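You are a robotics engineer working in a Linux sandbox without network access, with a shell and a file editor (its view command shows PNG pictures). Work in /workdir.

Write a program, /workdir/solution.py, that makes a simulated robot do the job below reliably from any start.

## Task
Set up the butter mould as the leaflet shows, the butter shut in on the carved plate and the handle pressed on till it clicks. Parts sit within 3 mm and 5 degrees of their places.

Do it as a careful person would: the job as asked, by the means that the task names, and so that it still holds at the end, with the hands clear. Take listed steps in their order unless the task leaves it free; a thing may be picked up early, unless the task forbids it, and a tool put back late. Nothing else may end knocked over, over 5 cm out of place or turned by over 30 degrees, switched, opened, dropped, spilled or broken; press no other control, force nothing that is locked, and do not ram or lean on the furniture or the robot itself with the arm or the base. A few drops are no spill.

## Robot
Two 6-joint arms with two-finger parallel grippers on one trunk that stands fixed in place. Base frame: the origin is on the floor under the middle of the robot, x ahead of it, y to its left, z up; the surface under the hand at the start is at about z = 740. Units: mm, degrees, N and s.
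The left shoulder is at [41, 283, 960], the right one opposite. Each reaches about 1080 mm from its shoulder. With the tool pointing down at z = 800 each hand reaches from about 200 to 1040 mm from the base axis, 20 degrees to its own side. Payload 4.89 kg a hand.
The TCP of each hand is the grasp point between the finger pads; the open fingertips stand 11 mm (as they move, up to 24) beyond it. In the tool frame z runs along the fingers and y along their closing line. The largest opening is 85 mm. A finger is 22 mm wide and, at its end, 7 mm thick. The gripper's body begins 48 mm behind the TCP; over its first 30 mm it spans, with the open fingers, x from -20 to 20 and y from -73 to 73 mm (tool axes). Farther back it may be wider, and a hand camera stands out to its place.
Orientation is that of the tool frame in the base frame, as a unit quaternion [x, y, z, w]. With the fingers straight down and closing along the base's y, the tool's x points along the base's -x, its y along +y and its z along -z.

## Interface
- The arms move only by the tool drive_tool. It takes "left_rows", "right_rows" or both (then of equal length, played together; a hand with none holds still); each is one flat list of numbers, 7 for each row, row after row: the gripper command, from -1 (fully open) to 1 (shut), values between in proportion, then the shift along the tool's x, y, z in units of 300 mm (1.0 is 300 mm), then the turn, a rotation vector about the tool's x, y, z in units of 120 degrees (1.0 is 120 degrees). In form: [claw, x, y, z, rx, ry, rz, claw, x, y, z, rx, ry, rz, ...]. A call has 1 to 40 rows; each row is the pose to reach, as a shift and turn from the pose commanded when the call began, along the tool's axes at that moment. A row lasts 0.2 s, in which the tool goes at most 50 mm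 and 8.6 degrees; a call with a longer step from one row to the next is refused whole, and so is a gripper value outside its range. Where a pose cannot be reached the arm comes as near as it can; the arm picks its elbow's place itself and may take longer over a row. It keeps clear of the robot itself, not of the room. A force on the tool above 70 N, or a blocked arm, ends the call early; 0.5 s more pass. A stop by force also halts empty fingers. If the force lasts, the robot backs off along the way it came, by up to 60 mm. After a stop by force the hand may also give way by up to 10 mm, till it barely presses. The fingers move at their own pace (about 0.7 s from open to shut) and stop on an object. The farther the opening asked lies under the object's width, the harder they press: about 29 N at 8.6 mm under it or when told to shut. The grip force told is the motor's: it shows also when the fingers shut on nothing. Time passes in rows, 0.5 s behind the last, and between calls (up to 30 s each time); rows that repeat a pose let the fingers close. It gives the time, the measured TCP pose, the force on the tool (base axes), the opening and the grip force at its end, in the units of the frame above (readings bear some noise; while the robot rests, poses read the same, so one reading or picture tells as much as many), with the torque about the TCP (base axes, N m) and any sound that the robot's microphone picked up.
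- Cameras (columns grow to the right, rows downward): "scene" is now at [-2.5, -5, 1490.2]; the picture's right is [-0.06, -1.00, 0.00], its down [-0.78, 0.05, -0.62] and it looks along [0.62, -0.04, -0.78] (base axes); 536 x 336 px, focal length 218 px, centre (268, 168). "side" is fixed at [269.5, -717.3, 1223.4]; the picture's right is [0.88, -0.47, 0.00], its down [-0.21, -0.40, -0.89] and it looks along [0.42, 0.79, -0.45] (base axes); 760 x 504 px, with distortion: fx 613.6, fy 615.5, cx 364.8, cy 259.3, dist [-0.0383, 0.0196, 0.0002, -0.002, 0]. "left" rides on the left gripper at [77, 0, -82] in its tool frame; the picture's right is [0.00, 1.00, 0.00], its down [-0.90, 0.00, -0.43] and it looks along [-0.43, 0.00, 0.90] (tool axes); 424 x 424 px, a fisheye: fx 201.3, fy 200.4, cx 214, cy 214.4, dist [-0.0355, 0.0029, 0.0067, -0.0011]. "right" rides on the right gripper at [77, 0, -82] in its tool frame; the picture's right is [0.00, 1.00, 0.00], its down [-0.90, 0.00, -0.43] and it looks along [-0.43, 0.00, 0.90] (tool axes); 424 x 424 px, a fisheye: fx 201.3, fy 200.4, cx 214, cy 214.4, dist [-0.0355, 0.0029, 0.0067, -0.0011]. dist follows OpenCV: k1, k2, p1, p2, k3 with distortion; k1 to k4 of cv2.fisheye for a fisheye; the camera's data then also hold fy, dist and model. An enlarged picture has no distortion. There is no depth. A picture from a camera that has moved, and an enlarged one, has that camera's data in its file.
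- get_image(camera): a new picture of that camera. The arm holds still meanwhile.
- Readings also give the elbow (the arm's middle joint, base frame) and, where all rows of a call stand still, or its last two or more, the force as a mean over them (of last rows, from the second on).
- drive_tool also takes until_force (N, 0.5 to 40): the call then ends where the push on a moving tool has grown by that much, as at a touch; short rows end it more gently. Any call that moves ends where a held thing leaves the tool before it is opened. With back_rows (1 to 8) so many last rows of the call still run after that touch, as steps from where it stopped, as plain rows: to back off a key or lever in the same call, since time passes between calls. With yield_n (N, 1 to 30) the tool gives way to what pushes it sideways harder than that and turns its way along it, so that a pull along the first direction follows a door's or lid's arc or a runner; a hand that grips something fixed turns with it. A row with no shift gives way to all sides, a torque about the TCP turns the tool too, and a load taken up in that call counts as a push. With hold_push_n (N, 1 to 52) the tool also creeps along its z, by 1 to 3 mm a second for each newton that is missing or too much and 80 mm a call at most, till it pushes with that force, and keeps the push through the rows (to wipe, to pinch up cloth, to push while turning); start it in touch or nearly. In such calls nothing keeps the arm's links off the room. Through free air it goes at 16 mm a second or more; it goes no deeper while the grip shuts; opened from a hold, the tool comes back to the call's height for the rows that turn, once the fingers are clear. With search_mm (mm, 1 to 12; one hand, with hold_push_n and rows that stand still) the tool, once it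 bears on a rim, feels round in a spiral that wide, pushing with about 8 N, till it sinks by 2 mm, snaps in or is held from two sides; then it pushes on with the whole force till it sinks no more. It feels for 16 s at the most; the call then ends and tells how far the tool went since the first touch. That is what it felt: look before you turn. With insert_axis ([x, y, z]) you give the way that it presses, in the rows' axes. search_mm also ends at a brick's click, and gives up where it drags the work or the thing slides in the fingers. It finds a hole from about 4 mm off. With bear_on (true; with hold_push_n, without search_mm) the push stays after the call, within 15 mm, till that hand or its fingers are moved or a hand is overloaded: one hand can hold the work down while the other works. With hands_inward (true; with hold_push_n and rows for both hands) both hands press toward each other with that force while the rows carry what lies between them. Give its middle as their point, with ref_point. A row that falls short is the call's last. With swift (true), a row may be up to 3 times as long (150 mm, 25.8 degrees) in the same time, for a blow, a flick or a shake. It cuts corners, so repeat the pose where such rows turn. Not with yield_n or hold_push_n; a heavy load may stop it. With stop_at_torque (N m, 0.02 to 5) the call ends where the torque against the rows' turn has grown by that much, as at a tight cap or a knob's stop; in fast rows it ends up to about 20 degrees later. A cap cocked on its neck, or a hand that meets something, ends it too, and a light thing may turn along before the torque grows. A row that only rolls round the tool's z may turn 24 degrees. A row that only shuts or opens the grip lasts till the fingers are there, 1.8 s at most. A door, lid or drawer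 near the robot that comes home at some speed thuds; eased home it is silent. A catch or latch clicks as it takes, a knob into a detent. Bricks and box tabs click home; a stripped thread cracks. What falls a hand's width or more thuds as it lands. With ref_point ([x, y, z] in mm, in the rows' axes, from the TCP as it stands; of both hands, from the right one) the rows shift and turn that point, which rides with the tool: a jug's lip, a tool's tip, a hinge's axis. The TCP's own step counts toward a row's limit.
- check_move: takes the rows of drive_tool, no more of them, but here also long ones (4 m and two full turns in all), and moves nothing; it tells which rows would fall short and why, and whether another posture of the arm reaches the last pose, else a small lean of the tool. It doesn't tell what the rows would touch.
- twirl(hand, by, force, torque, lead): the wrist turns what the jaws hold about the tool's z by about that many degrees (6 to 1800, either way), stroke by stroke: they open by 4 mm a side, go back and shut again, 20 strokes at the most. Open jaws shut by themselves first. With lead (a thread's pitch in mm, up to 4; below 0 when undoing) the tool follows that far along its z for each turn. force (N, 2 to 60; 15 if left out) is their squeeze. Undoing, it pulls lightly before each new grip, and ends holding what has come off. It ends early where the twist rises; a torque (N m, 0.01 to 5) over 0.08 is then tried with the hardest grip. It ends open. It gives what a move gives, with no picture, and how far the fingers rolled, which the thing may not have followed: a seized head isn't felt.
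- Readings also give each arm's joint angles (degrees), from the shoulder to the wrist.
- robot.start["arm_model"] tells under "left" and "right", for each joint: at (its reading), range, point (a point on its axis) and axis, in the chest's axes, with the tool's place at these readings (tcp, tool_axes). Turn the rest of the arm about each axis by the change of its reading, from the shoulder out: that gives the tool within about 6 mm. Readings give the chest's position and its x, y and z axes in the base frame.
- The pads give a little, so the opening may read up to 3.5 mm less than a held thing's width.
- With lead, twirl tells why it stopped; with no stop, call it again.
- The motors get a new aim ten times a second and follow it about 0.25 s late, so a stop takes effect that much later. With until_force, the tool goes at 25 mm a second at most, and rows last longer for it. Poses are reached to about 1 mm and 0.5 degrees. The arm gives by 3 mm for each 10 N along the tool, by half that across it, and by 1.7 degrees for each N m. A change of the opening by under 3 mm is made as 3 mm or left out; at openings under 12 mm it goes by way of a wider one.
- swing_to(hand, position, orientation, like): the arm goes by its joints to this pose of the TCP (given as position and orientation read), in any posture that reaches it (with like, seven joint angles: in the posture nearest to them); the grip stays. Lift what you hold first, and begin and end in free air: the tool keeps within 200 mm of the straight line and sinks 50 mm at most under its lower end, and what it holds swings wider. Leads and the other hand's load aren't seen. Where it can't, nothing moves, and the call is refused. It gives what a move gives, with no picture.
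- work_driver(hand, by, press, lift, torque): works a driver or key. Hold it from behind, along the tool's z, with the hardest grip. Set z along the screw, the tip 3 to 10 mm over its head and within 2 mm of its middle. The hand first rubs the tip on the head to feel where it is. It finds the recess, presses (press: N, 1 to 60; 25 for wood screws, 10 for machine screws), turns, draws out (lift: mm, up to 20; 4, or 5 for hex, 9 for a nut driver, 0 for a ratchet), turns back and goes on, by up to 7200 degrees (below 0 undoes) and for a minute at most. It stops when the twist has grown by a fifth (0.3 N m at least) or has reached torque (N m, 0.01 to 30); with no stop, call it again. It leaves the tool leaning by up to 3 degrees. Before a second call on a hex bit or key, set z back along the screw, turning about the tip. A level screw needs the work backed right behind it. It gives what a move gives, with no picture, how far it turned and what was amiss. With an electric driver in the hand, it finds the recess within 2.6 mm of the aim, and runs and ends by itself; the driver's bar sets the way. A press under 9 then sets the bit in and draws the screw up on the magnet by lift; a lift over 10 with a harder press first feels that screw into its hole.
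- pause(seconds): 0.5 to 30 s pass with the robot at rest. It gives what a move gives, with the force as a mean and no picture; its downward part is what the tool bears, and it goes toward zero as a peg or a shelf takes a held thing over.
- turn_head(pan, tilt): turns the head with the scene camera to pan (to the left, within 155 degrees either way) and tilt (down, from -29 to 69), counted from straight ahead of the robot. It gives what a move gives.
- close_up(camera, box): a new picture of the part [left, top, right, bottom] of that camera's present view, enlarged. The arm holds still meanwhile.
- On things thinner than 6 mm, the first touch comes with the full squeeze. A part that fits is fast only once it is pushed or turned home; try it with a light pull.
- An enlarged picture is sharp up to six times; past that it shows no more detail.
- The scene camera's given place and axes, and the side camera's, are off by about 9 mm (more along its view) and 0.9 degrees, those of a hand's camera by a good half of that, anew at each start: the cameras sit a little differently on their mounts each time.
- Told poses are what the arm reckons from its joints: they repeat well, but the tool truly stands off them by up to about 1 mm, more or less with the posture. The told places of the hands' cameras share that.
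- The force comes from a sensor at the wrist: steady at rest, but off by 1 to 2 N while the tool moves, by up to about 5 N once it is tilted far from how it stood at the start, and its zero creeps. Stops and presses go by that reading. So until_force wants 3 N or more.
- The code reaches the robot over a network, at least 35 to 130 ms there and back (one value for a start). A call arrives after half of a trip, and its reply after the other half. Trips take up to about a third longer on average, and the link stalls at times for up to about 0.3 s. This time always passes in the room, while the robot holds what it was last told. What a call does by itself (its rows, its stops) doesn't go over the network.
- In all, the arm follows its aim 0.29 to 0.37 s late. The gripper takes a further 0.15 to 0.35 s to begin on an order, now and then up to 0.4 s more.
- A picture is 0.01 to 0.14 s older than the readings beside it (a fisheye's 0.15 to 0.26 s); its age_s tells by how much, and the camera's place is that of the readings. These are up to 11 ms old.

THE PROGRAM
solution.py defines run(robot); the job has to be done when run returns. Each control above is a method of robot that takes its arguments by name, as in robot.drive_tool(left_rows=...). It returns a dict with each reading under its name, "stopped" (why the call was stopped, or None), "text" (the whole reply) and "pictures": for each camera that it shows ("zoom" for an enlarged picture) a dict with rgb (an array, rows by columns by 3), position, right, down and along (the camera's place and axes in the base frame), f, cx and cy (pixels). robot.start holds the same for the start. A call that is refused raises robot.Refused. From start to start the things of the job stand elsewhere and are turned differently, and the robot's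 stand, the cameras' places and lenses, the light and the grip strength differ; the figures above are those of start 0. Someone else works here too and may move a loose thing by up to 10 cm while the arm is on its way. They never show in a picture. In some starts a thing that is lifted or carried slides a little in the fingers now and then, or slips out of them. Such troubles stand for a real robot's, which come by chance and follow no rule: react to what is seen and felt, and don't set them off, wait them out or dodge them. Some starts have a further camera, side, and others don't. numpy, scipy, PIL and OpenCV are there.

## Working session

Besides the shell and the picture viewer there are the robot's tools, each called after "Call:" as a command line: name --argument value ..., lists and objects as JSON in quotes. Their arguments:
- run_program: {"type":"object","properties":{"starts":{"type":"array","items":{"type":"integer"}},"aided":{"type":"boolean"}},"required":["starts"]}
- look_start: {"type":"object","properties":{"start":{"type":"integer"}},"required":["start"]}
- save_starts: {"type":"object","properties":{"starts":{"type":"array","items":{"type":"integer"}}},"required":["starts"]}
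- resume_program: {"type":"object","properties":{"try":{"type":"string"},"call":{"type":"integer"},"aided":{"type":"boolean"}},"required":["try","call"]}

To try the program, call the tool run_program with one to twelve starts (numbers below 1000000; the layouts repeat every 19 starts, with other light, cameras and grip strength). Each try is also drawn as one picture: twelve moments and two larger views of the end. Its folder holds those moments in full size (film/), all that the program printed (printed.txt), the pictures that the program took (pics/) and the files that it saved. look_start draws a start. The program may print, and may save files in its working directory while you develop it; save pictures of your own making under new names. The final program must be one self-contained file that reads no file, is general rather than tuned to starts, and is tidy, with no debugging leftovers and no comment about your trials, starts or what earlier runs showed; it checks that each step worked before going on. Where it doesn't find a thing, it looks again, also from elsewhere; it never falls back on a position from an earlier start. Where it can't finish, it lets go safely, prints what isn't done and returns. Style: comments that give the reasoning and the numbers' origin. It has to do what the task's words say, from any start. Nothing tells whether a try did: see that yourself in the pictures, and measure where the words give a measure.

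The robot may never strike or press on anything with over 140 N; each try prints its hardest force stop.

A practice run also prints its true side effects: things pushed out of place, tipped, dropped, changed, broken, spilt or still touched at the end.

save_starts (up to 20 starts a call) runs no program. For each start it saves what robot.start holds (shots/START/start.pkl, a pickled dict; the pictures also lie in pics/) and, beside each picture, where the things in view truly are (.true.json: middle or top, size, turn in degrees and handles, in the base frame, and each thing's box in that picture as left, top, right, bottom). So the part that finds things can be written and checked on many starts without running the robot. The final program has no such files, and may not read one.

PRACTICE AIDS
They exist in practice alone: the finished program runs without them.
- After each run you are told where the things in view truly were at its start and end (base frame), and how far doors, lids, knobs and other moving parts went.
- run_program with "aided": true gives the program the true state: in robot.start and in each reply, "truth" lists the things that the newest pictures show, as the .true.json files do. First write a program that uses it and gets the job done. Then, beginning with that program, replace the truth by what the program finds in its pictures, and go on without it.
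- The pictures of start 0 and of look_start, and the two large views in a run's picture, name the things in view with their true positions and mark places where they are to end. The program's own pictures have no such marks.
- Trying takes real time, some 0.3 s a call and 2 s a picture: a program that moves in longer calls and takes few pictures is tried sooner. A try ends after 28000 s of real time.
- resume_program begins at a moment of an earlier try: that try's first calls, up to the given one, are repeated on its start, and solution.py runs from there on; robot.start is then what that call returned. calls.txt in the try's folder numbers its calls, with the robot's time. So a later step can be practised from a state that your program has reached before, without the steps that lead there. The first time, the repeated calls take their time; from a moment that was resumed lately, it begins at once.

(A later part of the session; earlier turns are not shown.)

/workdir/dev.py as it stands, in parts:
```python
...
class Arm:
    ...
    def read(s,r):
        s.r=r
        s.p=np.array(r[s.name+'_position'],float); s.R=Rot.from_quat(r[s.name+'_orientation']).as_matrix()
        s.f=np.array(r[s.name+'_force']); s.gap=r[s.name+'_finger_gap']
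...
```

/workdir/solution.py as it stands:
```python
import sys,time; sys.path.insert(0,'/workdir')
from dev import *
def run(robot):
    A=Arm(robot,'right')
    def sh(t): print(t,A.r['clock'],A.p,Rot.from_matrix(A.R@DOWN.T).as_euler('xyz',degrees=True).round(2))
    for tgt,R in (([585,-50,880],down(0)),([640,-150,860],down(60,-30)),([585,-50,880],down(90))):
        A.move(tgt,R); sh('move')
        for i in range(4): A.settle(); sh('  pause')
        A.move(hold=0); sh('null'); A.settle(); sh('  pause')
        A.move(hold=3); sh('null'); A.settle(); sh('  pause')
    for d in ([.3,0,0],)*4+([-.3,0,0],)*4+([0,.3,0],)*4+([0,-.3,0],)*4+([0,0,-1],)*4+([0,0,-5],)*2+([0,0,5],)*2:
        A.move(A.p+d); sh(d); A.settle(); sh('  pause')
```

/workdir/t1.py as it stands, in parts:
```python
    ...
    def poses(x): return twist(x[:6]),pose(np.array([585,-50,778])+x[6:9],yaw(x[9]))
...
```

View /workdir/v/a.png

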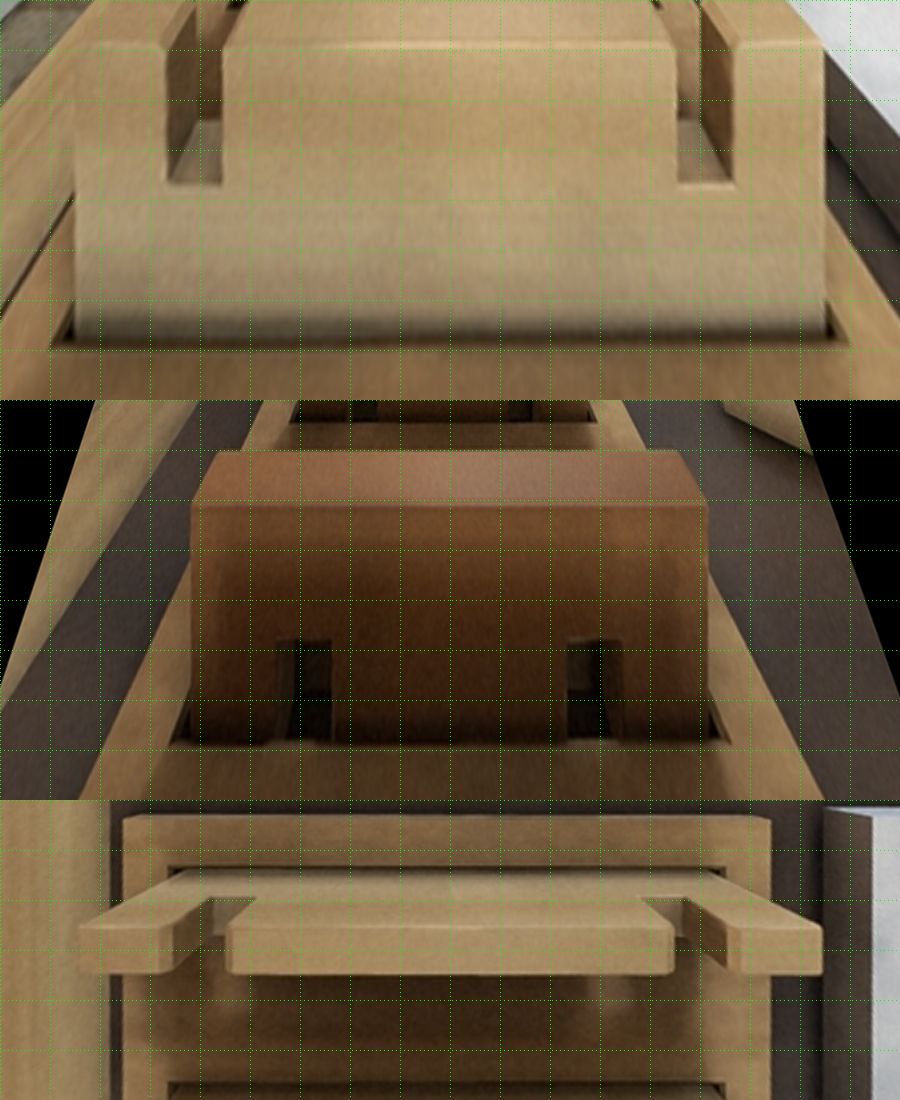

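```bash
cd /workdir
mkdir -p src; cat > src/a_geometry.py <<'EOF'
import cv2
import numpy as np
from scipy.spatial.transform import Rotation

# ---------------------------------------------------------------- poses (4 x 4, mm)

X, Y, Z = np.eye(3)
DOWN = np.diag([-1.0, 1.0, -1.0])        # fingers down, closing along y, camera toward the robot
inv = np.linalg.inv


def turn(axis, degrees):
    return Rotation.from_rotvec(np.radians(degrees) * np.asarray(axis, float)).as_matrix()


def pose(p=(0, 0, 0), R=np.eye(3)):
    T = np.eye(4)
    T[:3, :3], T[:3, 3] = R, p
    return T


def twist(x):
    """The pose for a shift (mm) and a rotation vector (radians)."""
    return pose(x[:3], Rotation.from_rotvec(x[3:]).as_matrix())


def untwist(T):
    return np.r_[T[:3, 3], Rotation.from_matrix(T[:3, :3]).as_rotvec()]


def moved(T, shift):
    return pose(shift) @ T


def apply(T, points):
    return np.asarray(points, float) @ T[:3, :3].T + T[:3, 3]


def unit(v):
    return v / (np.linalg.norm(v, axis=-1, keepdims=True) + 1e-12)


def dot(a, b):
    return (a * b).sum(-1)


def angle(a, b):
    return np.degrees(np.arccos(np.clip(unit(a) @ unit(b), -1, 1)))


def apart(A, B):
    """Distance (mm) and angle (degrees) between two poses."""
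    x = untwist(inv(A) @ B)
    return np.linalg.norm(x[:3]), np.degrees(np.linalg.norm(x[3:]))


def swing(a, b):
    """The least rotation that takes direction a to direction b."""
    axis = np.cross(a, b)
    if np.linalg.norm(axis) < 1e-9:
        axis = np.cross(a, X if abs(a[0]) < 0.9 else Y)
    return turn(unit(axis), angle(a, b))


def tool_down(yaw=0.0, pitch=0.0):
    """Tool axes; a negative pitch leans the hand away from its camera, which then rides on top."""
    return turn(Z, yaw) @ DOWN @ turn(Y, -pitch)


def lean_and_yaw(R):
    """Splits tool axes into a lean from the vertical (rotation vector) and a yaw (degrees)."""
    lean = swing(-Z, R[:, 2])
    flat = lean.T @ R @ DOWN
    return Rotation.from_matrix(lean).as_rotvec(), np.degrees(np.arctan2(flat[1, 0], flat[0, 0]))


def grid(*axes):
    return np.stack(np.meshgrid(*axes, indexing="ij"), -1).reshape(-1, len(axes))


# ---------------------------------------------------------------- shapes

def block(low, high):
    """A convex solid as outward normals and offsets."""
    return np.vstack([np.eye(3), -np.eye(3)]), np.r_[high, np.negative(low)].astype(float)


class Shape:
    """A thing's edges, as samples to look for in pictures, and the convex solids that it fills."""

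    def __init__(self):
        self.samples = np.zeros((0, 14))     # point, direction, both faces' normals, rounding, smooth
        self.solids = []

    def edge(self, a, b, n1, n2, rounding=0.0, smooth=False, step=4.0):
        a, b = np.array(a, float), np.array(b, float)
        count = max(1, round(np.linalg.norm(b - a) / step))
        rows = [np.r_[a + (b - a) * (i + 1) / (count + 1), unit(b - a), n1, n2, rounding, smooth]
                for i in range(count)]
        self.samples = np.vstack([self.samples, rows])

    def prism(self, outline, width, rounding):
        """Edges of an anticlockwise outline in x and z, drawn out to this width along y."""
        corners = np.array([(x, 0, z) for x, z in outline], float)
        normals = unit(np.cross(Y, np.roll(corners, -1, 0) - corners))
        half = Y * width / 2
        for i, a in enumerate(corners):
            b = corners[(i + 1) % len(corners)]
            for side in (-1, 1):
                self.edge(a + side * half, b + side * half, normals[i], side * Y, rounding)
            if np.cross(normals[i - 1], normals[i])[1] < 0:       # hollow corners show poorly
                self.edge(a - half, a + half, normals[i - 1], normals[i], rounding)
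        return self

    def box(self, length, width, foot, top, rounding):
        x = length / 2
        self.solids.append(block((-x, -width / 2, foot), (x, width / 2, top)))
        return self.prism([(-x, foot), (x, foot), (x, top), (-x, top)], width, rounding)

    def lathe(self, profile, sides=40):
        """A turned body about z from its (radius, z) profile, listed from the foot up."""
        profile = np.array(profile, float)
        steps = np.diff(profile, axis=0)
        slopes = np.vstack([(0, -1), unit(np.c_[steps[:, 1], -steps[:, 0]]), (0, 1)])
        spokes = [turn(Z, a)[:, 0] for a in np.arange(2 * sides) * 180 / sides]

        def at(pair, k):
            return pair[0] * spokes[k % (2 * sides)] + pair[1] * Z

        for i, ring in enumerate(profile):
            for k in range(0, 2 * sides, 2):
                if slopes[i][0] * slopes[i + 1][1] > slopes[i][1] * slopes[i + 1][0]:
                    self.edge(at(ring, k - 1), at(ring, k + 1), at(slopes[i], k), at(slopes[i + 1], k))
                if i:
                    self.edge(at(profile[i - 1], k), at(ring, k), at(slopes[i], k - 1),
                              at(slopes[i], k + 1), smooth=True, step=2.5)
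            if i and steps[i - 1][1] > 0:
                normals = np.array([at(slopes[i], k) for k in range(0, 2 * sides, 4)] + [Z, -Z])
                self.solids.append((normals, np.r_[np.full(sides // 2, slopes[i] @ ring),
                                                   ring[1], -profile[i - 1][1]]))
        return self


def wall(length, height, slot_at, slots_up):
    """A 10 mm board with two slots, 11 mm wide and 28 mm deep, in its top or bottom edge."""
    x, z = length / 2, height / 2
    a, b, floor = slot_at + 5.5, slot_at - 5.5, z - 28
    outline = np.array([(-x, -z), (x, -z), (x, z), (a, z), (a, floor), (b, floor), (b, z),
                        (-b, z), (-b, floor), (-a, floor), (-a, z), (-x, z)])
    sign = 1 if slots_up else -1
    shape = Shape().prism(sign * outline, 10, 0.8)
    for x0, x1, z0, z1 in ((-x, x, -z, floor), (-x, -a, floor, z), (-b, b, floor, z), (a, x, floor, z)):
        z0, z1 = sorted((sign * z0, sign * z1))
        shape.solids.append(block((x0, -5, z0), (x1, 5, z1)))
    return shape


def depth_in(things, points):
    """How deep each point lies in any of these (solids, pose) things; outside it is negative."""
    depth = np.full(len(points), -1e3)
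    for solids, T in things:
        local = apply(inv(T), points)
        for normals, offsets in solids:
            depth = np.maximum(depth, (offsets - local @ normals.T).min(1))
    return depth


def hidden(things, points, eye, grow):
    """Which points these (solids, pose) things, grown by so many mm, hide from the eye."""
    result = np.zeros(len(points), bool)
    for solids, T in things:
        start = apply(inv(T), points)
        ray = apply(inv(T), eye) - start
        for normals, offsets in solids:
            rate = ray @ normals.T + 1e-9
            cross = (offsets + grow - start @ normals.T) / rate
            result |= np.where(rate < 0, cross, 0).max(1) < np.where(rate > 0, cross, 1).min(1)
    return result
EOF
cat > src/b_things.py <<'EOF'


# ---------------------------------------------------------------- the things, by their measured sizes

def tip_reach(gap):
    """How far the fingertips stand beyond the TCP; measured by touching a flat top."""
    return np.interp(gap, (0, 25, 38, 46, 60, 85), (24, 23.8, 22.5, 21.6, 18.8, 10.8))


def gripper_solids(gap):
    """The hand in its own frame, a little oversize: fingertips, linkages, body."""
    tip, half = tip_reach(gap), gap / 2
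    solids = [block((-20, -73, -78), (20, 73, -48)), block((-40, -45, -250), (40, 45, -78))]
    for side in (-1, 1):
        for x, inner, outer, z0, z1 in ((11, half, half + 8, tip - 14, tip),
                                        (11, half, half + 14, tip - 38, tip - 14),
                                        (19, half - 6, half + 33, -48, tip - 36)):
            y0, y1 = sorted((side * inner, side * outer))
            solids.append(block((-x, y0, z0), (x, y1, z1)))
    return solids


SLAB = Shape().box(125, 180, -26, 0, 0)      # its frame: middle of the top, grooves along y
PLATE = Shape().box(90, 46, -1, 9, 0.8).box(60, 24, -9, -1, 0.8)
SIDE = wall(150, 68, 51, True)
END = wall(104, 56, 29, False)
BUTTER = Shape().box(89, 45, -17, 17, 2.5)
PRESSER = Shape().box(90, 46, -19, 3, 1.5).lathe([(6, 3), (6, 17.5), (4.5, 19)], 20)
HANDLE = Shape().lathe([(13, -21), (13, -1), (19, 5), (19, 15), (11, 21)])
EOF
cat > src/c_vision.py <<'EOF'


# ---------------------------------------------------------------- pictures and model fitting

def camera_axes(picture):
    axes = np.array([picture["right"], picture["down"], picture["along"]]).T
    return Rotation.from_matrix(axes).as_matrix()


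def project(lens, camera, points):
    """Pixels of base-frame points, for a plain or a fisheye lens; far outside for those behind it."""
    q = apply(inv(camera), points)
    if lens.get("model") == "fisheye":
        radius = np.hypot(q[..., 0], q[..., 1]) + 1e-9
        theta = np.arctan2(radius, q[..., 2])
        scale = theta * np.polyval(np.r_[lens["dist"][::-1], 1], theta ** 2) / radius
    else:
        scale = 1 / np.maximum(q[..., 2], 1e-3)
    return q[..., :2] * scale[..., None] * (lens["f"], lens.get("fy", lens["f"])) + (lens["cx"], lens["cy"])


def sample(image, pixels, how=cv2.INTER_LINEAR):
    return cv2.remap(image, pixels.astype(np.float32), None, how, borderMode=cv2.BORDER_REPLICATE)


def blur(image, sigma):
    return cv2.GaussianBlur(image, (0, 0), sigma)


def contrast_image(rgb):
    """Brightness and two colour ratios; shadows leave the ratios alone, so real edges count more."""
    r, g, b = cv2.split(blur(rgb.astype(np.float32), 0.8))
    light = (r + g + b) / 3
    gain = 150 / (light + 30)
    return cv2.merge([light, blur((r - g) * gain, 0.6) * 1.5, blur(((r + g) / 2 - b) * gain, 0.6)])


def edge_field(image, sigma, floor):
    """Edge direction as (cos, sin) of its doubled angle; the length saturates above this contrast."""
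    smooth = blur(image, sigma)
    gx, gy = (cv2.Sobel(smooth, -1, dx, 1 - dx, scale=sigma / 8) for dx in (1, 0))
    xx, yy, xy = dot(gx, gx), dot(gy, gy), dot(gx, gy)
    return cv2.merge([xx - yy, 2 * xy]) / (xx + yy + floor ** 2)[..., None]


class View:
    """A picture, the place of its camera, and the hand that was in it."""

    def __init__(self, picture, camera, hand=()):
        self.lens, self.camera, self.hand = picture, camera, list(hand)
        self.rgb = picture["rgb"]
        self.image = contrast_image(self.rgb)
        self.fields = {}

    @property
    def eye(self):
        return self.camera[:3, 3]

    def pixels(self, points):
        return project(self.lens, self.camera, points)

    def inside(self, pixels, margin=3):
        size = np.array(self.rgb.shape[1::-1])
        return ((pixels > margin) & (pixels < size - 1 - margin)).all(-1)

    def scale(self, point):
        """Pixels to the mm at this point."""
        return self.lens["f"] / max(20.0, (point - self.eye) @ self.camera[:3, 2])

    def field(self, sigma):
        sigma = float(np.clip(round(sigma), 1, 6))
        if sigma not in self.fields:
            self.fields[sigma] = edge_field(self.image, sigma, 2.5)
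        return self.fields[sigma]

    def edges(self, shape, T, others=()):
        """The shape's edge samples that show: points, their normals in the picture, which are outline."""
        s = shape.samples
        points = apply(T, s[:, :3])
        along, n1, n2 = (s[:, i:i + 3] @ T[:3, :3].T for i in (3, 6, 9))
        ray = unit(self.eye - points)
        f1, f2 = dot(n1, ray), dot(n2, ray)
        outline = (f1 > 0) != (f2 > 0)
        # A crease beside a face seen at a glancing angle merges with the outline next to it.
        keep = outline | ((np.minimum(f1, f2) > 0.2) & (s[:, 13] == 0))
        # A rounded edge shows where the ray grazes it, or as a crease half way round it.
        graze = unit(np.cross(along, ray))
        out = np.where(outline[:, None], graze * np.sign(dot(graze, n1 + n2))[:, None], unit(n1 + n2))
        points += s[:, 12:13] * (out - n1 - n2)
        keep &= self.inside(self.pixels(points))
        points, along, out, outline = points[keep], along[keep], out[keep], outline[keep]
        keep = ~(hidden([(shape.solids, T)], points + 1.3 * out, self.eye, 0)
                 | hidden(others, points, self.eye, -0.5) | hidden(self.hand, points, self.eye, 1.0))
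        points = points[keep]
        tangent = unit(self.pixels(points + along[keep]) - self.pixels(points))
        return points, tangent[:, ::-1] * (-1, 1), outline[keep]

    def find_edges(self, pixels, normals, reach):
        """Offset (pixels) and contrast of the best edge within reach across each expected one."""
        step = max(0.5, reach / 24)
        offsets = np.arange(-np.ceil(reach / step) - 2, np.ceil(reach / step) + 2.5) * step
        line = pixels[:, None] + offsets[:, None] * normals[:, None]
        tangent = normals[:, None, ::-1] * (-1, 1)
        profile = sum(sample(self.image, line + k * tangent) for k in (-3, -1.5, 0, 1.5, 3)) / 5
        slope = np.linalg.norm(profile[:, 2:] - profile[:, :-2], axis=2) / (2 * step)
        before, here, after = slope[:, :-2], slope[:, 1:-1], slope[:, 2:]
        offsets = offsets[2:-2]
        merit = np.sqrt(here) * np.exp(-(offsets / reach) ** 2) * ((here >= before) & (here > after))
        best = np.arange(len(pixels)), merit.argmax(1)
        a, b, c = before[best], here[best], after[best]
        vertex = np.clip(0.5 * (a - c) / np.minimum(a - 2 * b + c, -1e-6), -1, 1)
        return offsets[best[1]] + vertex * step, b * (merit[best] > 0)

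    def misfit(self, shape, T, others, reach):
        """For each edge sample: point, gradient, offset (mm) to the edge seen, weight, outline or not.

        The gradient tells how the offset shrinks as the point moves."""
        points, normals, outline = self.edges(shape, T, others)
        if not len(points):
            return points, points, *np.zeros((2, 0)), outline
        pixels, scale = self.pixels(points), self.scale(T[:3, 3])
        offset, contrast = self.find_edges(pixels, normals, max(2.0, reach * scale))
        gradient = np.stack([dot(self.pixels(points + 0.1 * axis) - pixels, normals)
                             for axis in np.eye(3)], 1) / (0.1 * scale)
        # Grain and wood figure give slopes of 1 to 2 levels a pixel, a true edge 3 and far more.
        weight = np.clip((contrast - 1) / 2, 0, 1)
        return points, gradient, offset / scale, weight, outline


def robust(offset, weight, outline, reach):
    """Least-squares weights: creases are less exact than outlines, and far offsets are other edges."""
    return weight * np.where(outline, 1, 0.3) / (1 + (offset / (0.3 * reach)) ** 2) ** 2


def slide(views, shape, T, others, directions, reach, step=2.0):
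    """Tries all shifts along two directions; gives the best edge score and its pose."""
    span = np.arange(-reach, reach + 0.1, step)
    shifts = grid(span, span) @ np.array(directions)
    total, count = np.zeros(len(shifts)), 0.0
    for view in views:
        points, normals, outline = view.edges(shape, T, others)
        if len(points):
            thin = slice(None, None, 1 + len(points) // 120)
            points, (nx, ny), weight = points[thin], normals[thin].T, np.where(outline[thin], 1, 0.4)
            pixels = view.pixels(points + shifts[:, None])
            found = sample(view.field(0.4 * step * view.scale(T[:3, 3])), pixels)
            total += (dot(found, np.c_[nx * nx - ny * ny, 2 * nx * ny]) * view.inside(pixels)) @ weight
            count += weight.sum()
    total = total / (count + 5) - 0.05 * np.linalg.norm(shifts, axis=1) / reach
    return total.max(), moved(T, shifts[total.argmax()])


def support(views, shape, T, others=(), within=0.7):
    """The share of the outline that lies on a picture edge, in the view where it is least."""
    shares = []
    for view in views:
        _, _, offset, weight, outline = view.misfit(shape, T, others, 2 * within)
        near = np.abs(offset) < max(within, 1 / view.scale(T[:3, 3]))
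        shares.append((weight * near)[outline].sum() / max(outline.sum(), 12))
    return min(shares)


def fit(views, shape, T, others=(), freedom=(20, 20, 20, 20, 20, 20), reach=5.0):
    """Draws the shape onto the pictures' edges (Gauss-Newton) and gives its pose.

    freedom: the expected errors of T along and about its own axes, in mm and degrees."""
    stiffness = np.diag(1 / np.r_[freedom[:3], np.radians(freedom[3:])] ** 2)
    start = T
    for reach in np.geomspace(reach, 1.0, 9):
        H, b = stiffness.copy(), -stiffness @ untwist(inv(start) @ T)
        for view in views:
            points, gradient, offset, weight, outline = view.misfit(shape, T, others, reach)
            gradient = gradient @ T[:3, :3]
            J = np.c_[gradient, np.cross(apply(inv(T), points), gradient)]
            weighted = J.T * robust(offset, weight, outline, reach) / (0.6 * reach) ** 2
            H, b = H + weighted @ J, b + weighted @ offset
        T = T @ twist(np.linalg.solve(H, b))
    return T


def fit_mount(views, slab):
    """Finds how a hand camera sits on its mount, and the level slab's pose, from views of the slab."""
    told = [view.camera for view in views]
    # Expected errors: 5 mm and 0.6 degrees for the mount; the slab may shift and yaw, but is level.
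    stiffness = np.diag(1 / np.r_[5, 5, 5, [0.01] * 3, 30, 30, 30, 1e-5, 1e-5, 0.2] ** 2)
    x = np.zeros(12)
    for reach in np.r_[np.geomspace(12, 1, 12), 1]:
        H, b = stiffness.copy(), -stiffness @ x
        T = slab @ twist(x[6:])
        for view, camera in zip(views, told):
            view.camera = camera @ twist(x[:6])
            points, gradient, offset, weight, outline = view.misfit(SLAB, T, (), reach)
            J = []
            for frame, sign in ((view.camera, -1), (T, 1)):
                local = sign * gradient @ frame[:3, :3]
                J += [local, np.cross(apply(inv(frame), points), local)]
            J = np.hstack(J)
            weighted = J.T * robust(offset, weight, outline, reach) / (0.6 * reach) ** 2
            H, b = H + weighted @ J, b + weighted @ offset
        x += np.linalg.solve(H, b)
    return twist(x[:6]), slab @ twist(x[6:])
EOF
cat > draw.py <<'EOF'
import numpy as np, cv2
from PIL import Image
def overlay(view,items,text=''):
    im=np.ascontiguousarray(view.rgb).copy()
    for shape,T,others in items:
        P,n,o=view.edges(shape,T,others)
        for (u,v),oo in zip(view.pixels(P),o):
            cv2.circle(im,(int(round(u*16)),int(round(v*16))),14,(0,255,0) if oo else (0,160,255),-1,cv2.LINE_AA,4)
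    cv2.putText(im,text,(3,14),0,.45,(255,255,255),3); cv2.putText(im,text,(3,14),0,.45,(0,0,0),1)
    return im
def sheet(ims,path='/workdir/v/a.png',cols=4,size=424):
    ims=[cv2.resize(i,None,fx=size/max(i.shape[:2]),fy=size/max(i.shape[:2]),interpolation=cv2.INTER_AREA) for i in ims]
    h=max(i.shape[0] for i in ims)
    W=Image.new('RGB',(size*min(cols,len(ims)),h*((len(ims)+cols-1)//cols)))
    for i,m in enumerate(ims): W.paste(Image.fromarray(m),((i%cols)*size,(i//cols)*h))
    W.save(path)
EOF
cat > t3.py <<'EOF'
import pickle,time
for f in ('a_geometry','b_things','c_vision'): exec(open(f'src/{f}.py').read())
from draw import *
o=pickle.load(open('runs/004_start0/out.pkl','rb'))
MOUNT=pose([77,0,-82],camera_axes(dict(right=[0,1,0],down=[-.9028,0,-.43],along=[-.43,0,.9028])))
def mk(v):
    tool=pose(v['p'],camera_axes(v['pic'])@MOUNT[:3,:3].T)
    return View(v['pic'],tool@MOUNT,[(gripper_solids(v['gap']),tool)])
cal={}
for hand in('right','left'):
    V=[mk(v) for v in o if v['tag']=='slab' and v['hand']==hand]
    t=time.time(); cal[hand],S=fit_mount(V,pose((587,-47,778))); print(untwist(cal[hand]).round(4),untwist(S).round(3),support(V,SLAB,S),time.time()-t)
def views(tag,idx=None):
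    V=[]
    for i,v in enumerate(o):
        if v['tag']==tag and (idx is None or i in idx):
            w=mk(v); w.camera=w.camera@cal[v['hand']]; V.append(w)
    return V
ims=[]
for tag,sh,c,y,idx in (('carved plate',PLATE,(576,-236,761),-107,None),('cold butter pat',BUTTER,(447,-267,757),-90,None),('mould presser',PRESSER,(728,-9,771),-129,None),('presser handle',HANDLE,(693,-252,773),0,None),('walls',SIDE,(545,150,786),90,(35,36,38)),('walls',END,(670,150,780),90,(39,40,42))):
    V=views(tag,idx); T0=pose(np.array(c)+(6,-5,2),turn(Z,y+4)); t=time.time()
    oth=[([block((-200,-200,-20),(200,200,0))],pose((600,150,764)))] if idx else []
    s,T=slide(V,sh,T0,oth,(X,Y),14); T=fit(V,sh,T,oth); print(tag,round(s,2),(T[:3,3]-c).round(2),Rotation.from_matrix(T[:3,:3]).as_euler('xyz',degrees=True).round(2),[round(support([v],sh,T,oth),2) for v in V],round(time.time()-t,2))
    for v in V:
        s,T1=slide([v],sh,T0,oth,(X,Y),14); T1=fit([v],sh,T1,oth); print('    single',(T1[:3,3]-T[:3,3]).round(2),np.degrees(untwist(inv(T)@T1)[3:]).round(2))
    ims+=[overlay(v,[(sh,T,oth)]) for v in V[::2]]
sheet(ims)
EOF
python3 t3.py
```

```text
[-2.7718  1.1636 -1.3741  0.0137  0.006   0.0058] [ 5.8471e+02 -5.0598e+01  7.7859e+02 -0.0000e+00  0.0000e+00 -3.0000e-03] 0.9207317073170732 0.5285439491271973
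[ 2.8185e+00  6.2463e+00 -2.7499e+00  7.9000e-03 -6.3000e-03  1.5000e-03] [ 5.85094e+02 -5.01340e+01  7.78775e+02  0.00000e+00  0.00000e+00
 -2.00000e-03] 1.0 0.2528400421142578
carved plate 0.61 [-0.18 -0.33  0.37] [  -0.15    0.   -107.15] [np.float64(1.0), np.float64(1.0), np.float64(1.0)] 0.24
    single [-0.04 -0.15  0.03] [0.5  0.17 0.08]
    single [-0.17 -0.41  1.26] [-0.1  -0.97  0.03]
    single [-0.04  0.15  0.07] [-0.19  0.03 -0.03]
cold butter pat 0.51 [-0.22 -0.22  0.09] [  0.99  -0.12 -90.33] [np.float64(1.0), np.float64(1.0), np.float64(1.0)] 0.22
    single [ 0.21 -0.   -0.26] [-1.61  0.2   0.04]
    single [-0.18  0.17 -0.25] [-0.9  -0.14  0.05]
    single [ 0.3  -0.26 -0.18] [-0.8  -0.1   0.01]
mould presser 0.56 [-0.23 -0.49  0.23] [   0.     -0.43 -128.72] [np.float64(1.0), np.float64(0.97), np.float64(0.99)] 0.19
    single [ 0.07 -0.05 -0.04] [ 0.1   0.08 -0.03]
    single [-0.2  -0.03 -0.19] [0.13 0.12 0.02]
    single [ 0.56 -0.22 -0.7 ] [-0.3   0.44  0.04]
presser handle 0.68 [-0.36 -0.34  0.56] [ 0.23 -0.99  0.7 ] [np.float64(1.0), np.float64(0.97), np.float64(0.89)] 0.22
    single [-0.17 -0.09  0.42] [-0.28  0.39  3.53]
    single [-0.26 -0.14  0.16] [ 0.26  0.91 -0.76]
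    single [-0.18  0.98  0.76] [-1.76  0.07  0.56]
walls 0.21 [-3.89 -0.28 -0.11] [4.000e-02 1.060e+00 9.324e+01] [np.float64(0.42), np.float64(0.47), np.float64(0.44)] 0.3
    single [-0.58  1.32  2.28] [-0.87  1.07 -0.09]
    single [ 8.93  0.86 -0.46] [-0.27 -1.74  0.55]
    single [-0.5   1.64  1.44] [-1.36  0.5  -0.91]
walls 0.42 [-1.29 -0.7   1.55] [ 0.15 -2.95 92.73] [np.float64(0.58), np.float64(0.48), np.float64(0.75)] 0.17
    single [4.33 1.9  0.67] [-3.14  1.09  0.72]
    single [-0.13 -2.17  3.64] [-0.54  3.45  1.84]
    single [ 1.53  0.8  -1.26] [-1.14  3.11 -2.91]
```

View /workdir/v/a.png

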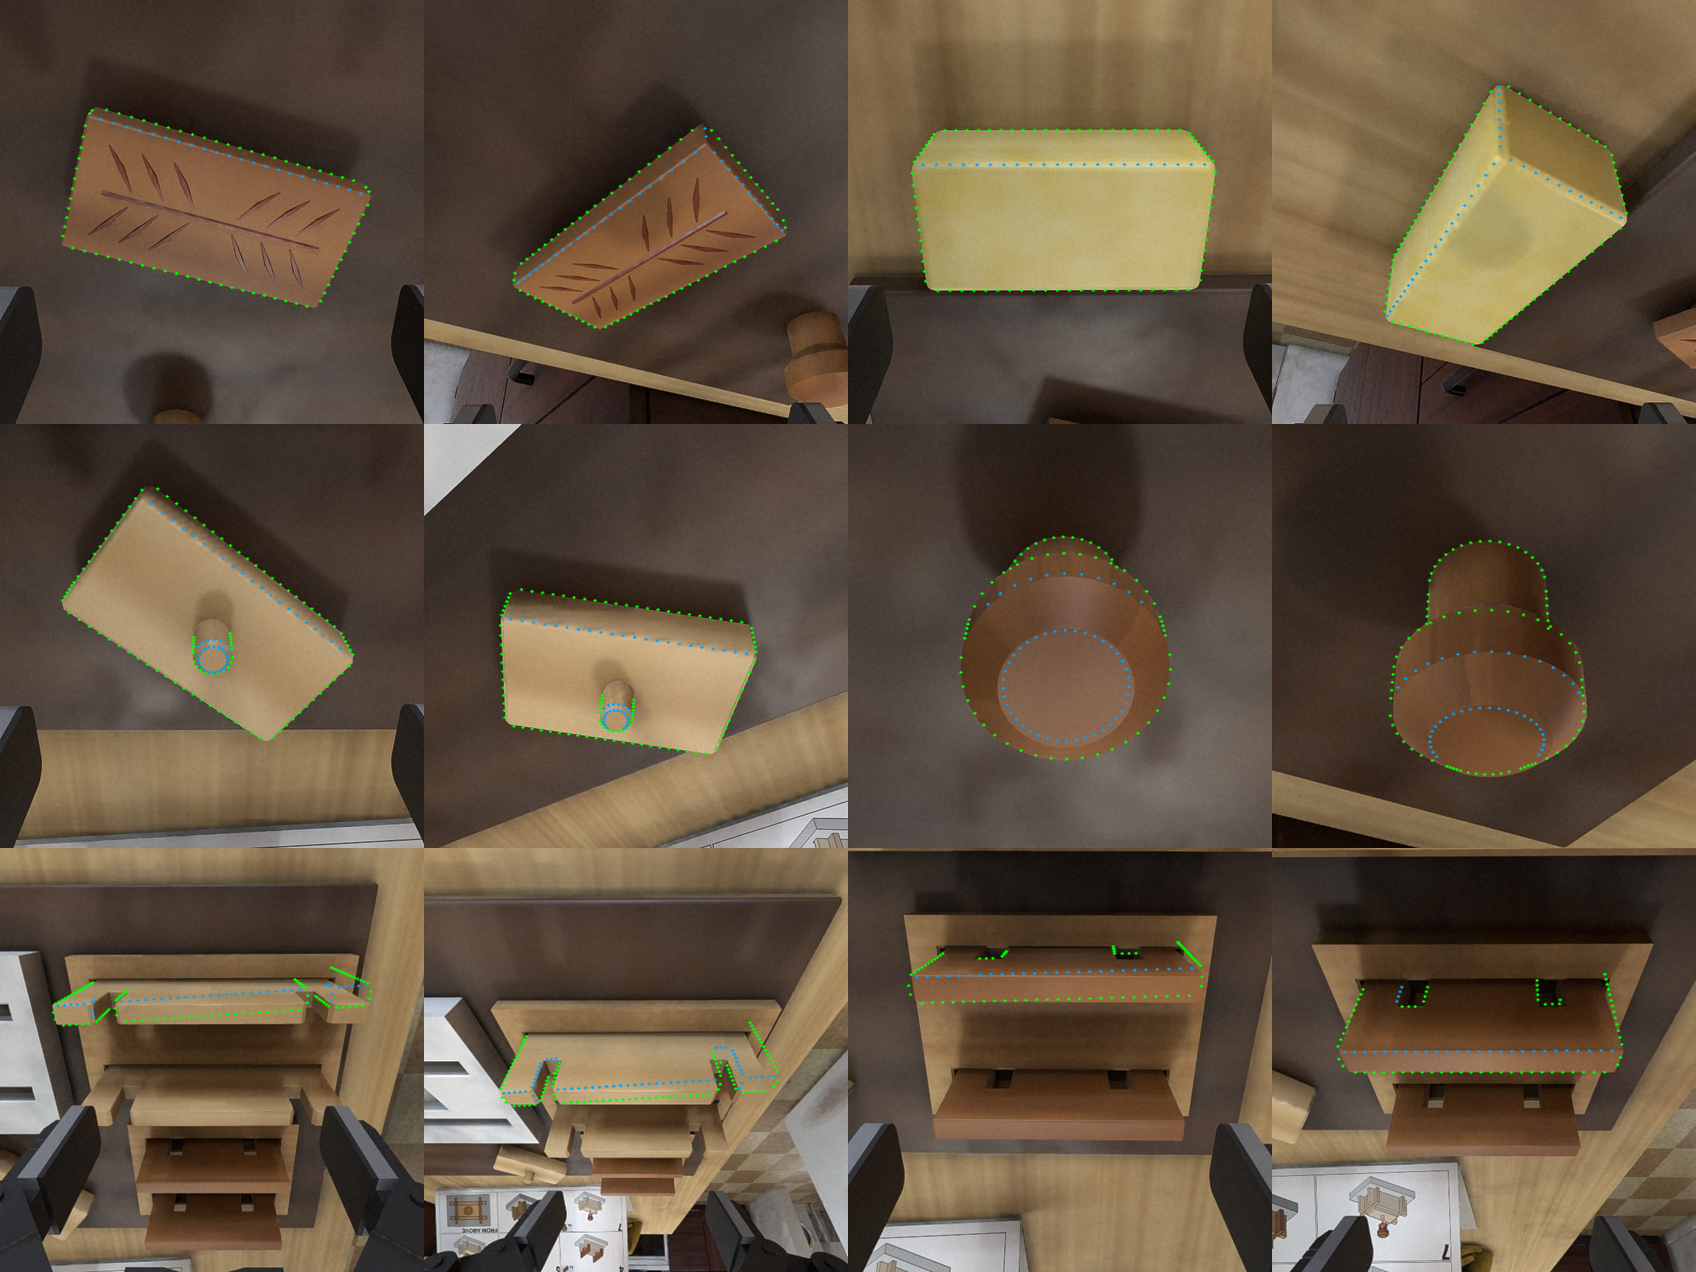

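```bash
cd /workdir; cat > src/d_hand.py <<'EOF'


# ---------------------------------------------------------------- one hand

class Trouble(Exception):
    """A step that did not work."""


class Hand:
    """One arm with its gripper and camera."""

    def __init__(self, robot, name):
        self.robot, self.name = robot, name
        self.side = 1 if name == "left" else -1
        self.read(robot.start)
        self.aim, self.claw, self.at_rest = self.pose, -1.0, True
        self.lens = robot.start["pictures"][name]
        self.told_mount = inv(self.pose) @ pose(self.lens["position"], camera_axes(self.lens))
        self.mount = self.told_mount

    def read(self, reply):
        def get(key):
            return np.array(reply[f"{self.name}_{key}"], float)
        self.reply = reply
        self.pose = pose(get("position"), Rotation.from_quat(get("orientation")).as_matrix())
        self.force, self.gap = get("force"), float(get("finger_gap"))

    def rows(self, poses):
        """The rows for these poses; they count from the pose last commanded."""
        steps = [untwist(inv(self.aim) @ T) for T in poses]
        return [float(v) for x in steps for v in (self.claw, *x[:3] / 300, *np.degrees(x[3:]) / 120)]

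    def path(self, goal, step=45.0, start=None):
        """Poses along a straight line. The yaw never wraps, which keeps the wrist off its stops."""
        start = self.aim if start is None else start
        (lean0, yaw0), (lean1, yaw1) = lean_and_yaw(start[:3, :3]), lean_and_yaw(goal[:3, :3])
        shift = goal[:3, 3] - start[:3, 3]
        degrees = np.degrees(np.linalg.norm(lean1 - lean0)) + abs(yaw1 - yaw0)
        count = int(np.ceil(max(np.linalg.norm(shift) / step, degrees / 8, 1)))
        return [pose(start[:3, 3] + t * shift, Rotation.from_rotvec(lean0 + t * (lean1 - lean0)).as_matrix()
                     @ tool_down(yaw0 + t * (yaw1 - yaw0))) for t in np.arange(1, count + 1) / count]

    def drive(self, poses, **options):
        """Runs through the poses; tells whether something stopped the hand on the way."""
        self.at_rest = False
        while poses:
            # A call takes 40 rows, and a rotation vector is only of use well under half a turn.
            count = next((i for i, T in enumerate(poses[:40]) if apart(self.aim, T)[1] > 150), 40)
            batch, poses = poses[:count], poses[count:]
            self.read(self.robot.drive_tool(**{f"{self.name}_rows": self.rows(batch)}, **options))
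            if self.reply["stopped"] or "hold_push_n" in options:
                self.aim = self.pose
                return bool(self.reply["stopped"])
            self.aim = batch[-1]
        return False

    def go(self, *goals, step=45.0):
        """A move through free air."""
        poses, start = [], self.aim
        for goal in goals:
            poses += self.path(goal, step, start)
            start = goal
        if self.drive(poses):
            raise Trouble(f"the {self.name} hand was stopped on its way: {self.reply['stopped']}")
        distance, degrees = apart(self.pose, self.aim)
        if distance > 6 or degrees > 4:
            self.aim = self.pose
            raise Trouble(f"the {self.name} hand could not get to its place")

    def feel(self, goal, newtons, step=4.0):
        """Goes toward the goal till it meets this force; tells whether it did."""
        return self.drive(self.path(goal, step), until_force=newtons)

    def grip(self, gap):
        self.claw = float(np.clip(1 - 2 * gap / 85, -1, 1))
        self.drive([self.aim])

    def settle(self):
        """Lets the arm come to rest, as a picture is up to 0.26 s older than its readings."""
        if not self.at_rest:
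            self.read(self.robot.pause(seconds=0.5))
            self.at_rest = True

    def view(self, points):
        """An enlarged picture that takes in these points."""
        self.settle()
        pixels = project(self.lens, self.pose @ self.mount, points)
        # Past 60 degrees off the axis an undistorted picture is stretched beyond use.
        size = np.array(self.lens["rgb"].shape[1::-1])
        low = np.clip(pixels.min(0), 0.1 * size, 0.8 * size)
        high = np.clip(pixels.max(0), low + 0.1 * size, 0.9 * size)
        picture = self.robot.close_up(camera=self.name, box=[int(v) for v in (*low, *high)])["pictures"]["zoom"]
        # The camera's axes are told ten times finer than the tool's.
        tool = pose(self.pose[:3, 3], camera_axes(picture) @ self.told_mount[:3, :3].T)
        self.pose = tool
        return View(picture, tool @ self.mount, [(gripper_solids(self.gap), tool)])
EOF
cat > harness.py <<'EOF'
"""dev only: records every call"""
import pickle, time, traceback, numpy as np
class Rec:
    def __init__(s,robot):
        s.r=robot; s.start=robot.start; s.Refused=robot.Refused; s.log=[]; s.marks=[]; s.truth={}
        s.note(robot.start)
    def note(s,r):
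        for t in r.get('truth') or []: s.truth.setdefault(t['name'],[]).append(t)
    def __getattr__(s,name):
        f=getattr(s.r,name)
        def call(**kw):
            r=f(**kw); s.log.append((name,kw,r)); s.note(r)
            if name in('drive_tool','pause'):
                extra=[l for l in r['text'].split('\n') if not l.startswith(('left','right','clock','chest','head'))]
                if extra: print('   [%d] %s'%(len(s.log),' | '.join(extra)[:260]))
            return r
        return call
    def save(s):
        pickle.dump(dict(start=s.start,log=s.log,marks=s.marks),open('rec.pkl','wb'))
EOF
cat > exp1.py <<'EOF'
np.set_printoptions(precision=2,suppress=True,linewidth=200)
def cube(c,r): return np.array(c)+grid(*[(-a,a) for a in np.broadcast_to(r,3)])
def eul(T): return np.r_[T[:3,3],Rotation.from_matrix(T[:3,:3]).as_euler('xyz',degrees=True)]
def around(shape,T,m): 
    p=shape.samples[:,:3]; return apply(T,grid(*zip(p.min(0)-m,p.max(0)+m)))
def run(robot):
    import harness
    robot=harness.Rec(robot)
    try: job(robot)
    except Exception:
        import traceback; print(traceback.format_exc())
    robot.save()
def job(robot):
    L,R=Hand(robot,'left'),Hand(robot,'right')
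    truth=lambda n: robot.truth[n][-1]
    S0=pose(np.array(truth('grooved marble slab')['centre'])+(0,0,13)); slab={}
    def mark(tag,v,**k): robot.marks.append(dict(tag=tag,call=len(robot.log),camera=v.camera,hand=v.hand,**k))
    def park(h): h.go(pose((h.aim[0,3],h.aim[1,3],max(h.aim[2,3],960)),h.aim[:3,:3]),pose((480,S0[1,3]/2+h.side*380,1080),DOWN))
    for h in (L,R): park(h)
    for h in (L,R):
        V=[]
        for yaw,pitch,z in ((0,0,130),(-80,20,100),(0,30,90),(80,20,100)):
            h.go(pose(S0[:3,3]+(0,0,z),tool_down(yaw,pitch))); V.append(h.view(around(SLAB,S0,12))); mark('cal',V[-1])
        d,slab[h.name]=fit_mount(V,S0); h.mount=h.told_mount@d
        print(h.name,'mount',eul(d),'slab',eul(inv(S0)@slab[h.name]),support(V,SLAB,slab[h.name]))
        if h is L: park(h)
    R.go(pose(S0[:3,3]+(60,-40,290),DOWN))
    for dx in (-110,130):
        for dy in (-220,0,220):
            mark('survey',R.view(cube(S0[:3,3]+(dx,dy,-20),(170,165,0))))
    specs=[('carved plate',PLATE,R,46,9,8,(0,0,1),90,8,None),
      ('long mould side',SIDE,L,10,34,28,(29,0,22),90,12,(20,200,8)),('long mould side',SIDE,L,10,34,28,(-29,0,22),90,12,(-40,200,8)),
      ('short mould end',END,L,10,28,24,(0,-51,28),0,56,(85,200,2)),('short mould end',END,L,10,28,24,(0,51,28),0,56,(145,200,2)),
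      ('cold butter pat',BUTTER,R,45,17,9,(0,0,27),90,46,None),('mould presser',PRESSER,R,46,3,8,(0,0,63),90,12,None),('presser handle',HANDLE,R,38,21,20,(0,0,87),0,16,None)]
    placed=[(SLAB,np.eye(4))]; last=R
    for name,shape,h,width,top,bite,seat,seatyaw,entry,rack in specs:
        print('==',name,'call',len(robot.log),'t',h.reply['clock'])
        if h is not last: park(last)
        last=h; S=slab[h.name]
        racks=[([block((-70,110,-30),(170,290,-14))],S)]
        c=apply(S,rack) if rack else np.array(truth(name)['centre'])
        up=lambda T,z: pose((T[0,3],T[1,3],z),T[:3,:3])
        safe=S[2,3]+150
        def over(T): h.go(up(h.aim,max(safe,h.aim[2,3])),up(T,max(safe,T[2,3])),T)
        h.claw=-1
        over(pose(c+(0,0,115),tool_down(0,10))); v1=h.view(cube(c,(100,100,20))); mark('first '+name,v1)
        Rs=[turn(Z,a) for a in ((88,90,92) if rack else (0,) if shape is HANDLE else range(0,180,8))]
        if shape is HANDLE: Rs+=[turn(X,180)]+[turn(Z,a)@turn(Y,76) for a in range(0,360,15)]
        elif not rack: Rs+=[turn(Z,a)@turn(X,t) for a in range(0,180,8) for t in(-22,22)]
        cand=sorted([slide([v1],shape,pose(c,r),racks,(X,Y),6 if rack else 30) for r in Rs],key=lambda a:-a[0])[:4]
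        cand=[fit([v1],shape,T,racks,reach=3 if rack else 5) for s,T in cand]; T=max(cand,key=lambda T:support([v1],shape,T,racks))
        print(' first',eul(T),support([v1],shape,T,racks),None if rack else truth(name))
        if shape is HANDLE:
            if T[2,2]<0.8:
                for yaw,pitch in ((60,25),(-60,25),(0,0)):
                    over(pose(c+(0,0,75),tool_down(yaw,pitch))); mark('odd handle',h.view(cube(c,35)),T=T)
                break
            T=pose(T[:3,3])
        G=pose((0,0,top-bite+tip_reach(width)),DOWN)
        if abs(lean_and_yaw((T@G)[:3,:3])[1]-(5 if rack else 0))>90: T=T@pose(R=turn(Z,180))
        h.claw=1-2*(width+24)/85
        over(T@pose((0,0,bite+25))@G); v2=h.view(around(shape,T,10)); mark('second '+name,v2,T=T)
        T=fit([v1,v2],shape,T,racks,reach=3); print(' second',eul(T),support([v1],shape,T,racks),support([v2],shape,T,racks))
        if shape is HANDLE: T=pose(T[:3,3])
        st=h.feel(T@G,8,step=5); h.grip(0); print(' grip',st,h.gap,h.force,h.reply[h.name+'_finger_force'])
        h.go(moved(h.aim,(0,0,30)),step=10)
        def inhand(H):
            v=h.view(around(shape,h.pose@H,12)); T=h.pose@H
            s,T=slide([v],shape,T,(),(T[:3,0],T[:3,2]),8,1.0); T=fit([v],shape,T,(),(5,.7,5,1,6,1),3)
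            mark('inhand '+name,v,T=T)
            print(' inhand',eul(G@inv(h.pose)@T),round(support([v],shape,T),2),h.gap,h.force); return inv(h.pose)@T
        H=inhand(inv(G))
        goal=S@pose(seat,turn(Z,seatyaw))
        if seatyaw and lean_and_yaw(h.aim[:3,:3])[1]<0 and rack: goal=goal@pose(R=turn(Z,180))
        over(moved(goal,(0,0,entry+10))@inv(H)); H=inhand(H)
        v=h.view(around(SLAB,S,10)); oth=[(s.solids,S@P) for s,P in placed[1:]]+[(shape.solids,h.pose@H)]
        S2=fit([v],SLAB,S,oth,(3,3,.5,.05,.05,1),3); mark('slab '+name,v,T=S2); print(' slab',eul(inv(S)@S2),support([v],SLAB,S2,oth))
        goal=S2@inv(S)@goal
        h.go(moved(goal,(0,0,entry+4))@inv(H)); print(' hover',eul(inv(h.aim)@h.pose))
        stop=-2 if shape is not BUTTER else 22.5
        st=h.feel(moved(goal,(0,0,stop))@inv(H),10,step=3); h.settle()
        print(' down',st,eul(inv(goal)@h.pose@H),h.force,h.reply[h.name+'_torque'])
        if shape is HANDLE:
            for n in (15,25,35):
                h.drive([h.aim]*8,hold_push_n=n); print(' push',n,eul(inv(goal)@h.pose@H),h.force)
            inhand(H)
        h.grip(width+14); h.go(moved(h.aim,(0,0,45)),step=15)
        v=h.view(around(shape,goal,15)); oth=[(s.solids,S@P) for s,P in placed]
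        T=fit([v],shape,goal,oth,(3,3,3,3,3,3),3); mark('done '+name,v,T=T); print(' done',eul(inv(goal)@T),support([v],shape,T,oth))
        placed.append((shape,pose(seat,turn(Z,seatyaw))))
    park(last)
EOF
cat > build.py <<'EOF'
import sys,glob
extra=sys.argv[1:]
s=''.join(open(f).read() for f in sorted(glob.glob('/workdir/src/*.py')))
if extra: s+="\nimport sys; sys.path.insert(0,'/workdir')\n"+''.join(open(f).read() for f in extra)
open('/workdir/solution.py','w').write(s)
EOF
python3 build.py exp1.py
```

```text
(no output)
```

Call:
run_program --starts '[0]' --aided true

```text
start 0: the program ran to its end; ended at 319 s after 216 calls; force stops 0; side effects: mould butter broken; picture: runs/006_start0/film.png
truly, at the start (base frame, mm): carved plate middle [576.0, -236.0, 761.0], turned -107.0 degrees; long mould side middle [545.0, 150.0, 786.0], turned -90.0 degrees; short mould end middle [670.0, 150.0, 780.0], turned -90.0 degrees; long mould side middle [605.0, 150.0, 786.0], turned -90.0 degrees; short mould end middle [730.0, 150.0, 780.0], turned -90.0 degrees; cold butter pat middle [447.0, -267.0, 757.0], turned -90.0 degrees; mould presser middle [728.0, -9.0, 771.0], turned -129.0 degrees; presser handle middle [693.0, -252.0, 773.0], turned -82.0 degrees; grooved marble slab middle [585.0, -50.0, 765.0], turned -90.0 degrees; butter board middle [635.0, -50.0, 752.0], turned -90.0 degrees
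truly, at the end (base frame, mm): carved plate middle [585.0, -50.0, 779.0], turned -90.0 degrees; long mould side middle [556.0, -51.0, 800.0], turned -90.0 degrees; short mould end middle [585.0, -102.0, 806.0], turned -180.0 degrees; long mould side middle [614.0, -51.0, 800.0], turned -90.0 degrees; short mould end middle [585.0, 1.0, 806.0], turned 180.0 degrees; cold butter pat middle [582.0, -52.0, 800.0], turned -90.0 degrees; mould presser middle [585.0, -50.0, 835.0], turned -89.0 degrees; presser handle middle [585.0, -50.0, 860.0], turned -80.0 degrees; grooved marble slab middle [585.0, -50.0, 765.0], turned -90.0 degrees; butter board middle [635.0, -50.0, 752.0], turned -90.0 degrees; pastry board middle [630.0, -50.0, 534.0], turned -90.0 degrees; butter mould leaflet middle [954.0, -79.0, 873.0], turned -86.0 degrees
truly, parts that move: linen top drawer slides from 0 (shut) to 230 (open) mm: 0 at the start, 0 to 0 on the way, 0 at the end
  0.3  -1.91 -0.13 -1.87 -0.36] 0.61 30.0 [ 0.3  0.9 -0.6]
 slab [0.39 0.33 0.11 0.   0.   0.02] 0.8408992266414141
 hover [ 0.1   1.52  0.15 -0.1  -0.16 -0.14]
 down False [-0.07  1.54 21.66  0.03 -0.08  0.14] [ 0.4  1.5 -0.6] [-0.19, 0.03, 0.0]
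 done [ 0.11 -1.5  -2.83 -0.38 -0.01 -0.05] 0.8888679638243558
== mould presser call 169 t 250.1
 first [727.58  -9.7  771.7    0.09   0.27  51.12] 0.9803921568627451 {'name': 'mould presser', 'centre': [728.0, -9.0, 771.0], 'size': [90.0, 46.0, 38.0], 'yaw': -129.0, 'tilt': 0, 'foot_top_z': [752.0, 790.0]}
 second [727.65  -9.6  771.94   0.31   0.25  51.14] 0.9901960784313726 0.9428821304469432
 grip False 46.4 [0.3 0.8 0.5] 28.9
 inhand [ 1.17  0.12  0.89 -0.16 -0.22  0.01] 0.96 46.4 [ 0.6  0.8 -0.5]
 inhand [ 1.16  0.16  0.79 -0.15 -0.33  0.03] 0.96 46.4 [ 0.5  0.7 -0.2]
 slab [ 0.5   0.45  0.06  0.   -0.    0.01] 1.0
 hover [ 0.38  0.95  0.38 -0.34 -0.16 -0.07]
 down False [-0.5   0.82 -1.58  0.26  0.08  0.06] [0.3 1.  3.2] [-0.2, 0.05, 0.0]
 done [-0.89  0.57  0.57 -0.14  0.56 -0.16] 0.9223086178957761
== presser handle call 191 t 281.0
 first [ 692.33 -252.65  773.69   -0.2    -0.6     1.77] 0.9076923076923077 {'name': 'presser handle', 'centre': [693.0, -252.0, 773.0], 'size': [38.0, 38.0, 42.0], 'yaw': -82.0, 'tilt': 0, 'foot_top_z': [752.0, 794.0]}
 second [ 692.39 -252.49  774.1    -0.12   -0.52    0.25] 0.8769230769230769 0.9732741117477417
 grip False 37.6 [0.6 0.8 0.7] 28.5
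 inhand [ 0.69 -0.03  1.52 -0.05 -1.1   0.  ] 0.93 37.6 [ 0.2  0.7 -0.7]
 inhand [ 0.65 -0.02  1.54 -0.16 -1.23  0.01] 0.93 37.6 [0.3 0.8 0.4]
 slab [ 0.38 -0.11  0.24 -0.   -0.    0.07] 1.0
 hover [1.34 0.23 0.74 0.05 0.03 0.04]
 down False [-0.82  0.36 -0.11  0.06 -0.08 -0.04] [0.  0.3 6.3] [-0.08, -0.06, 0.03]
 push 15 [-0.43  0.11 -2.61  0.18 -0.31  0.07] [-0.1  1.5 13.8]
   [211] heard: snap
 push 25 [ 0.11  0.11 -8.71  0.18 -0.43 -0.16] [-0.2 -0.3 20.5]
 push 35 [ -0.13   0.08 -29.71  -0.17  -0.31  -0.04] [-0.8 -1.6 19.3]
 inhand [ 7.55  0.11 12.04 -0.07  0.5   0.  ] 0.68 36.9 [-0.6 -1.  19.3]
Traceback (most recent call last):
  File "solution.py", line 515, in run
    try: job(robot)
         ~~~^^^^^^^
  File "solution.py", line 593, in job
    h.grip(width+14); h.go(moved(h.aim,(0,0,45)),step=15)
                      ~~~~^^^^^^^^^^^^^^^^^^^^^^^^^^^^^^^
  File "solution.py", line 476, in go
    raise Trouble(f"the {self.name} hand could not get to its place")
<run_path>.Trouble: the right hand could not get to its place
```

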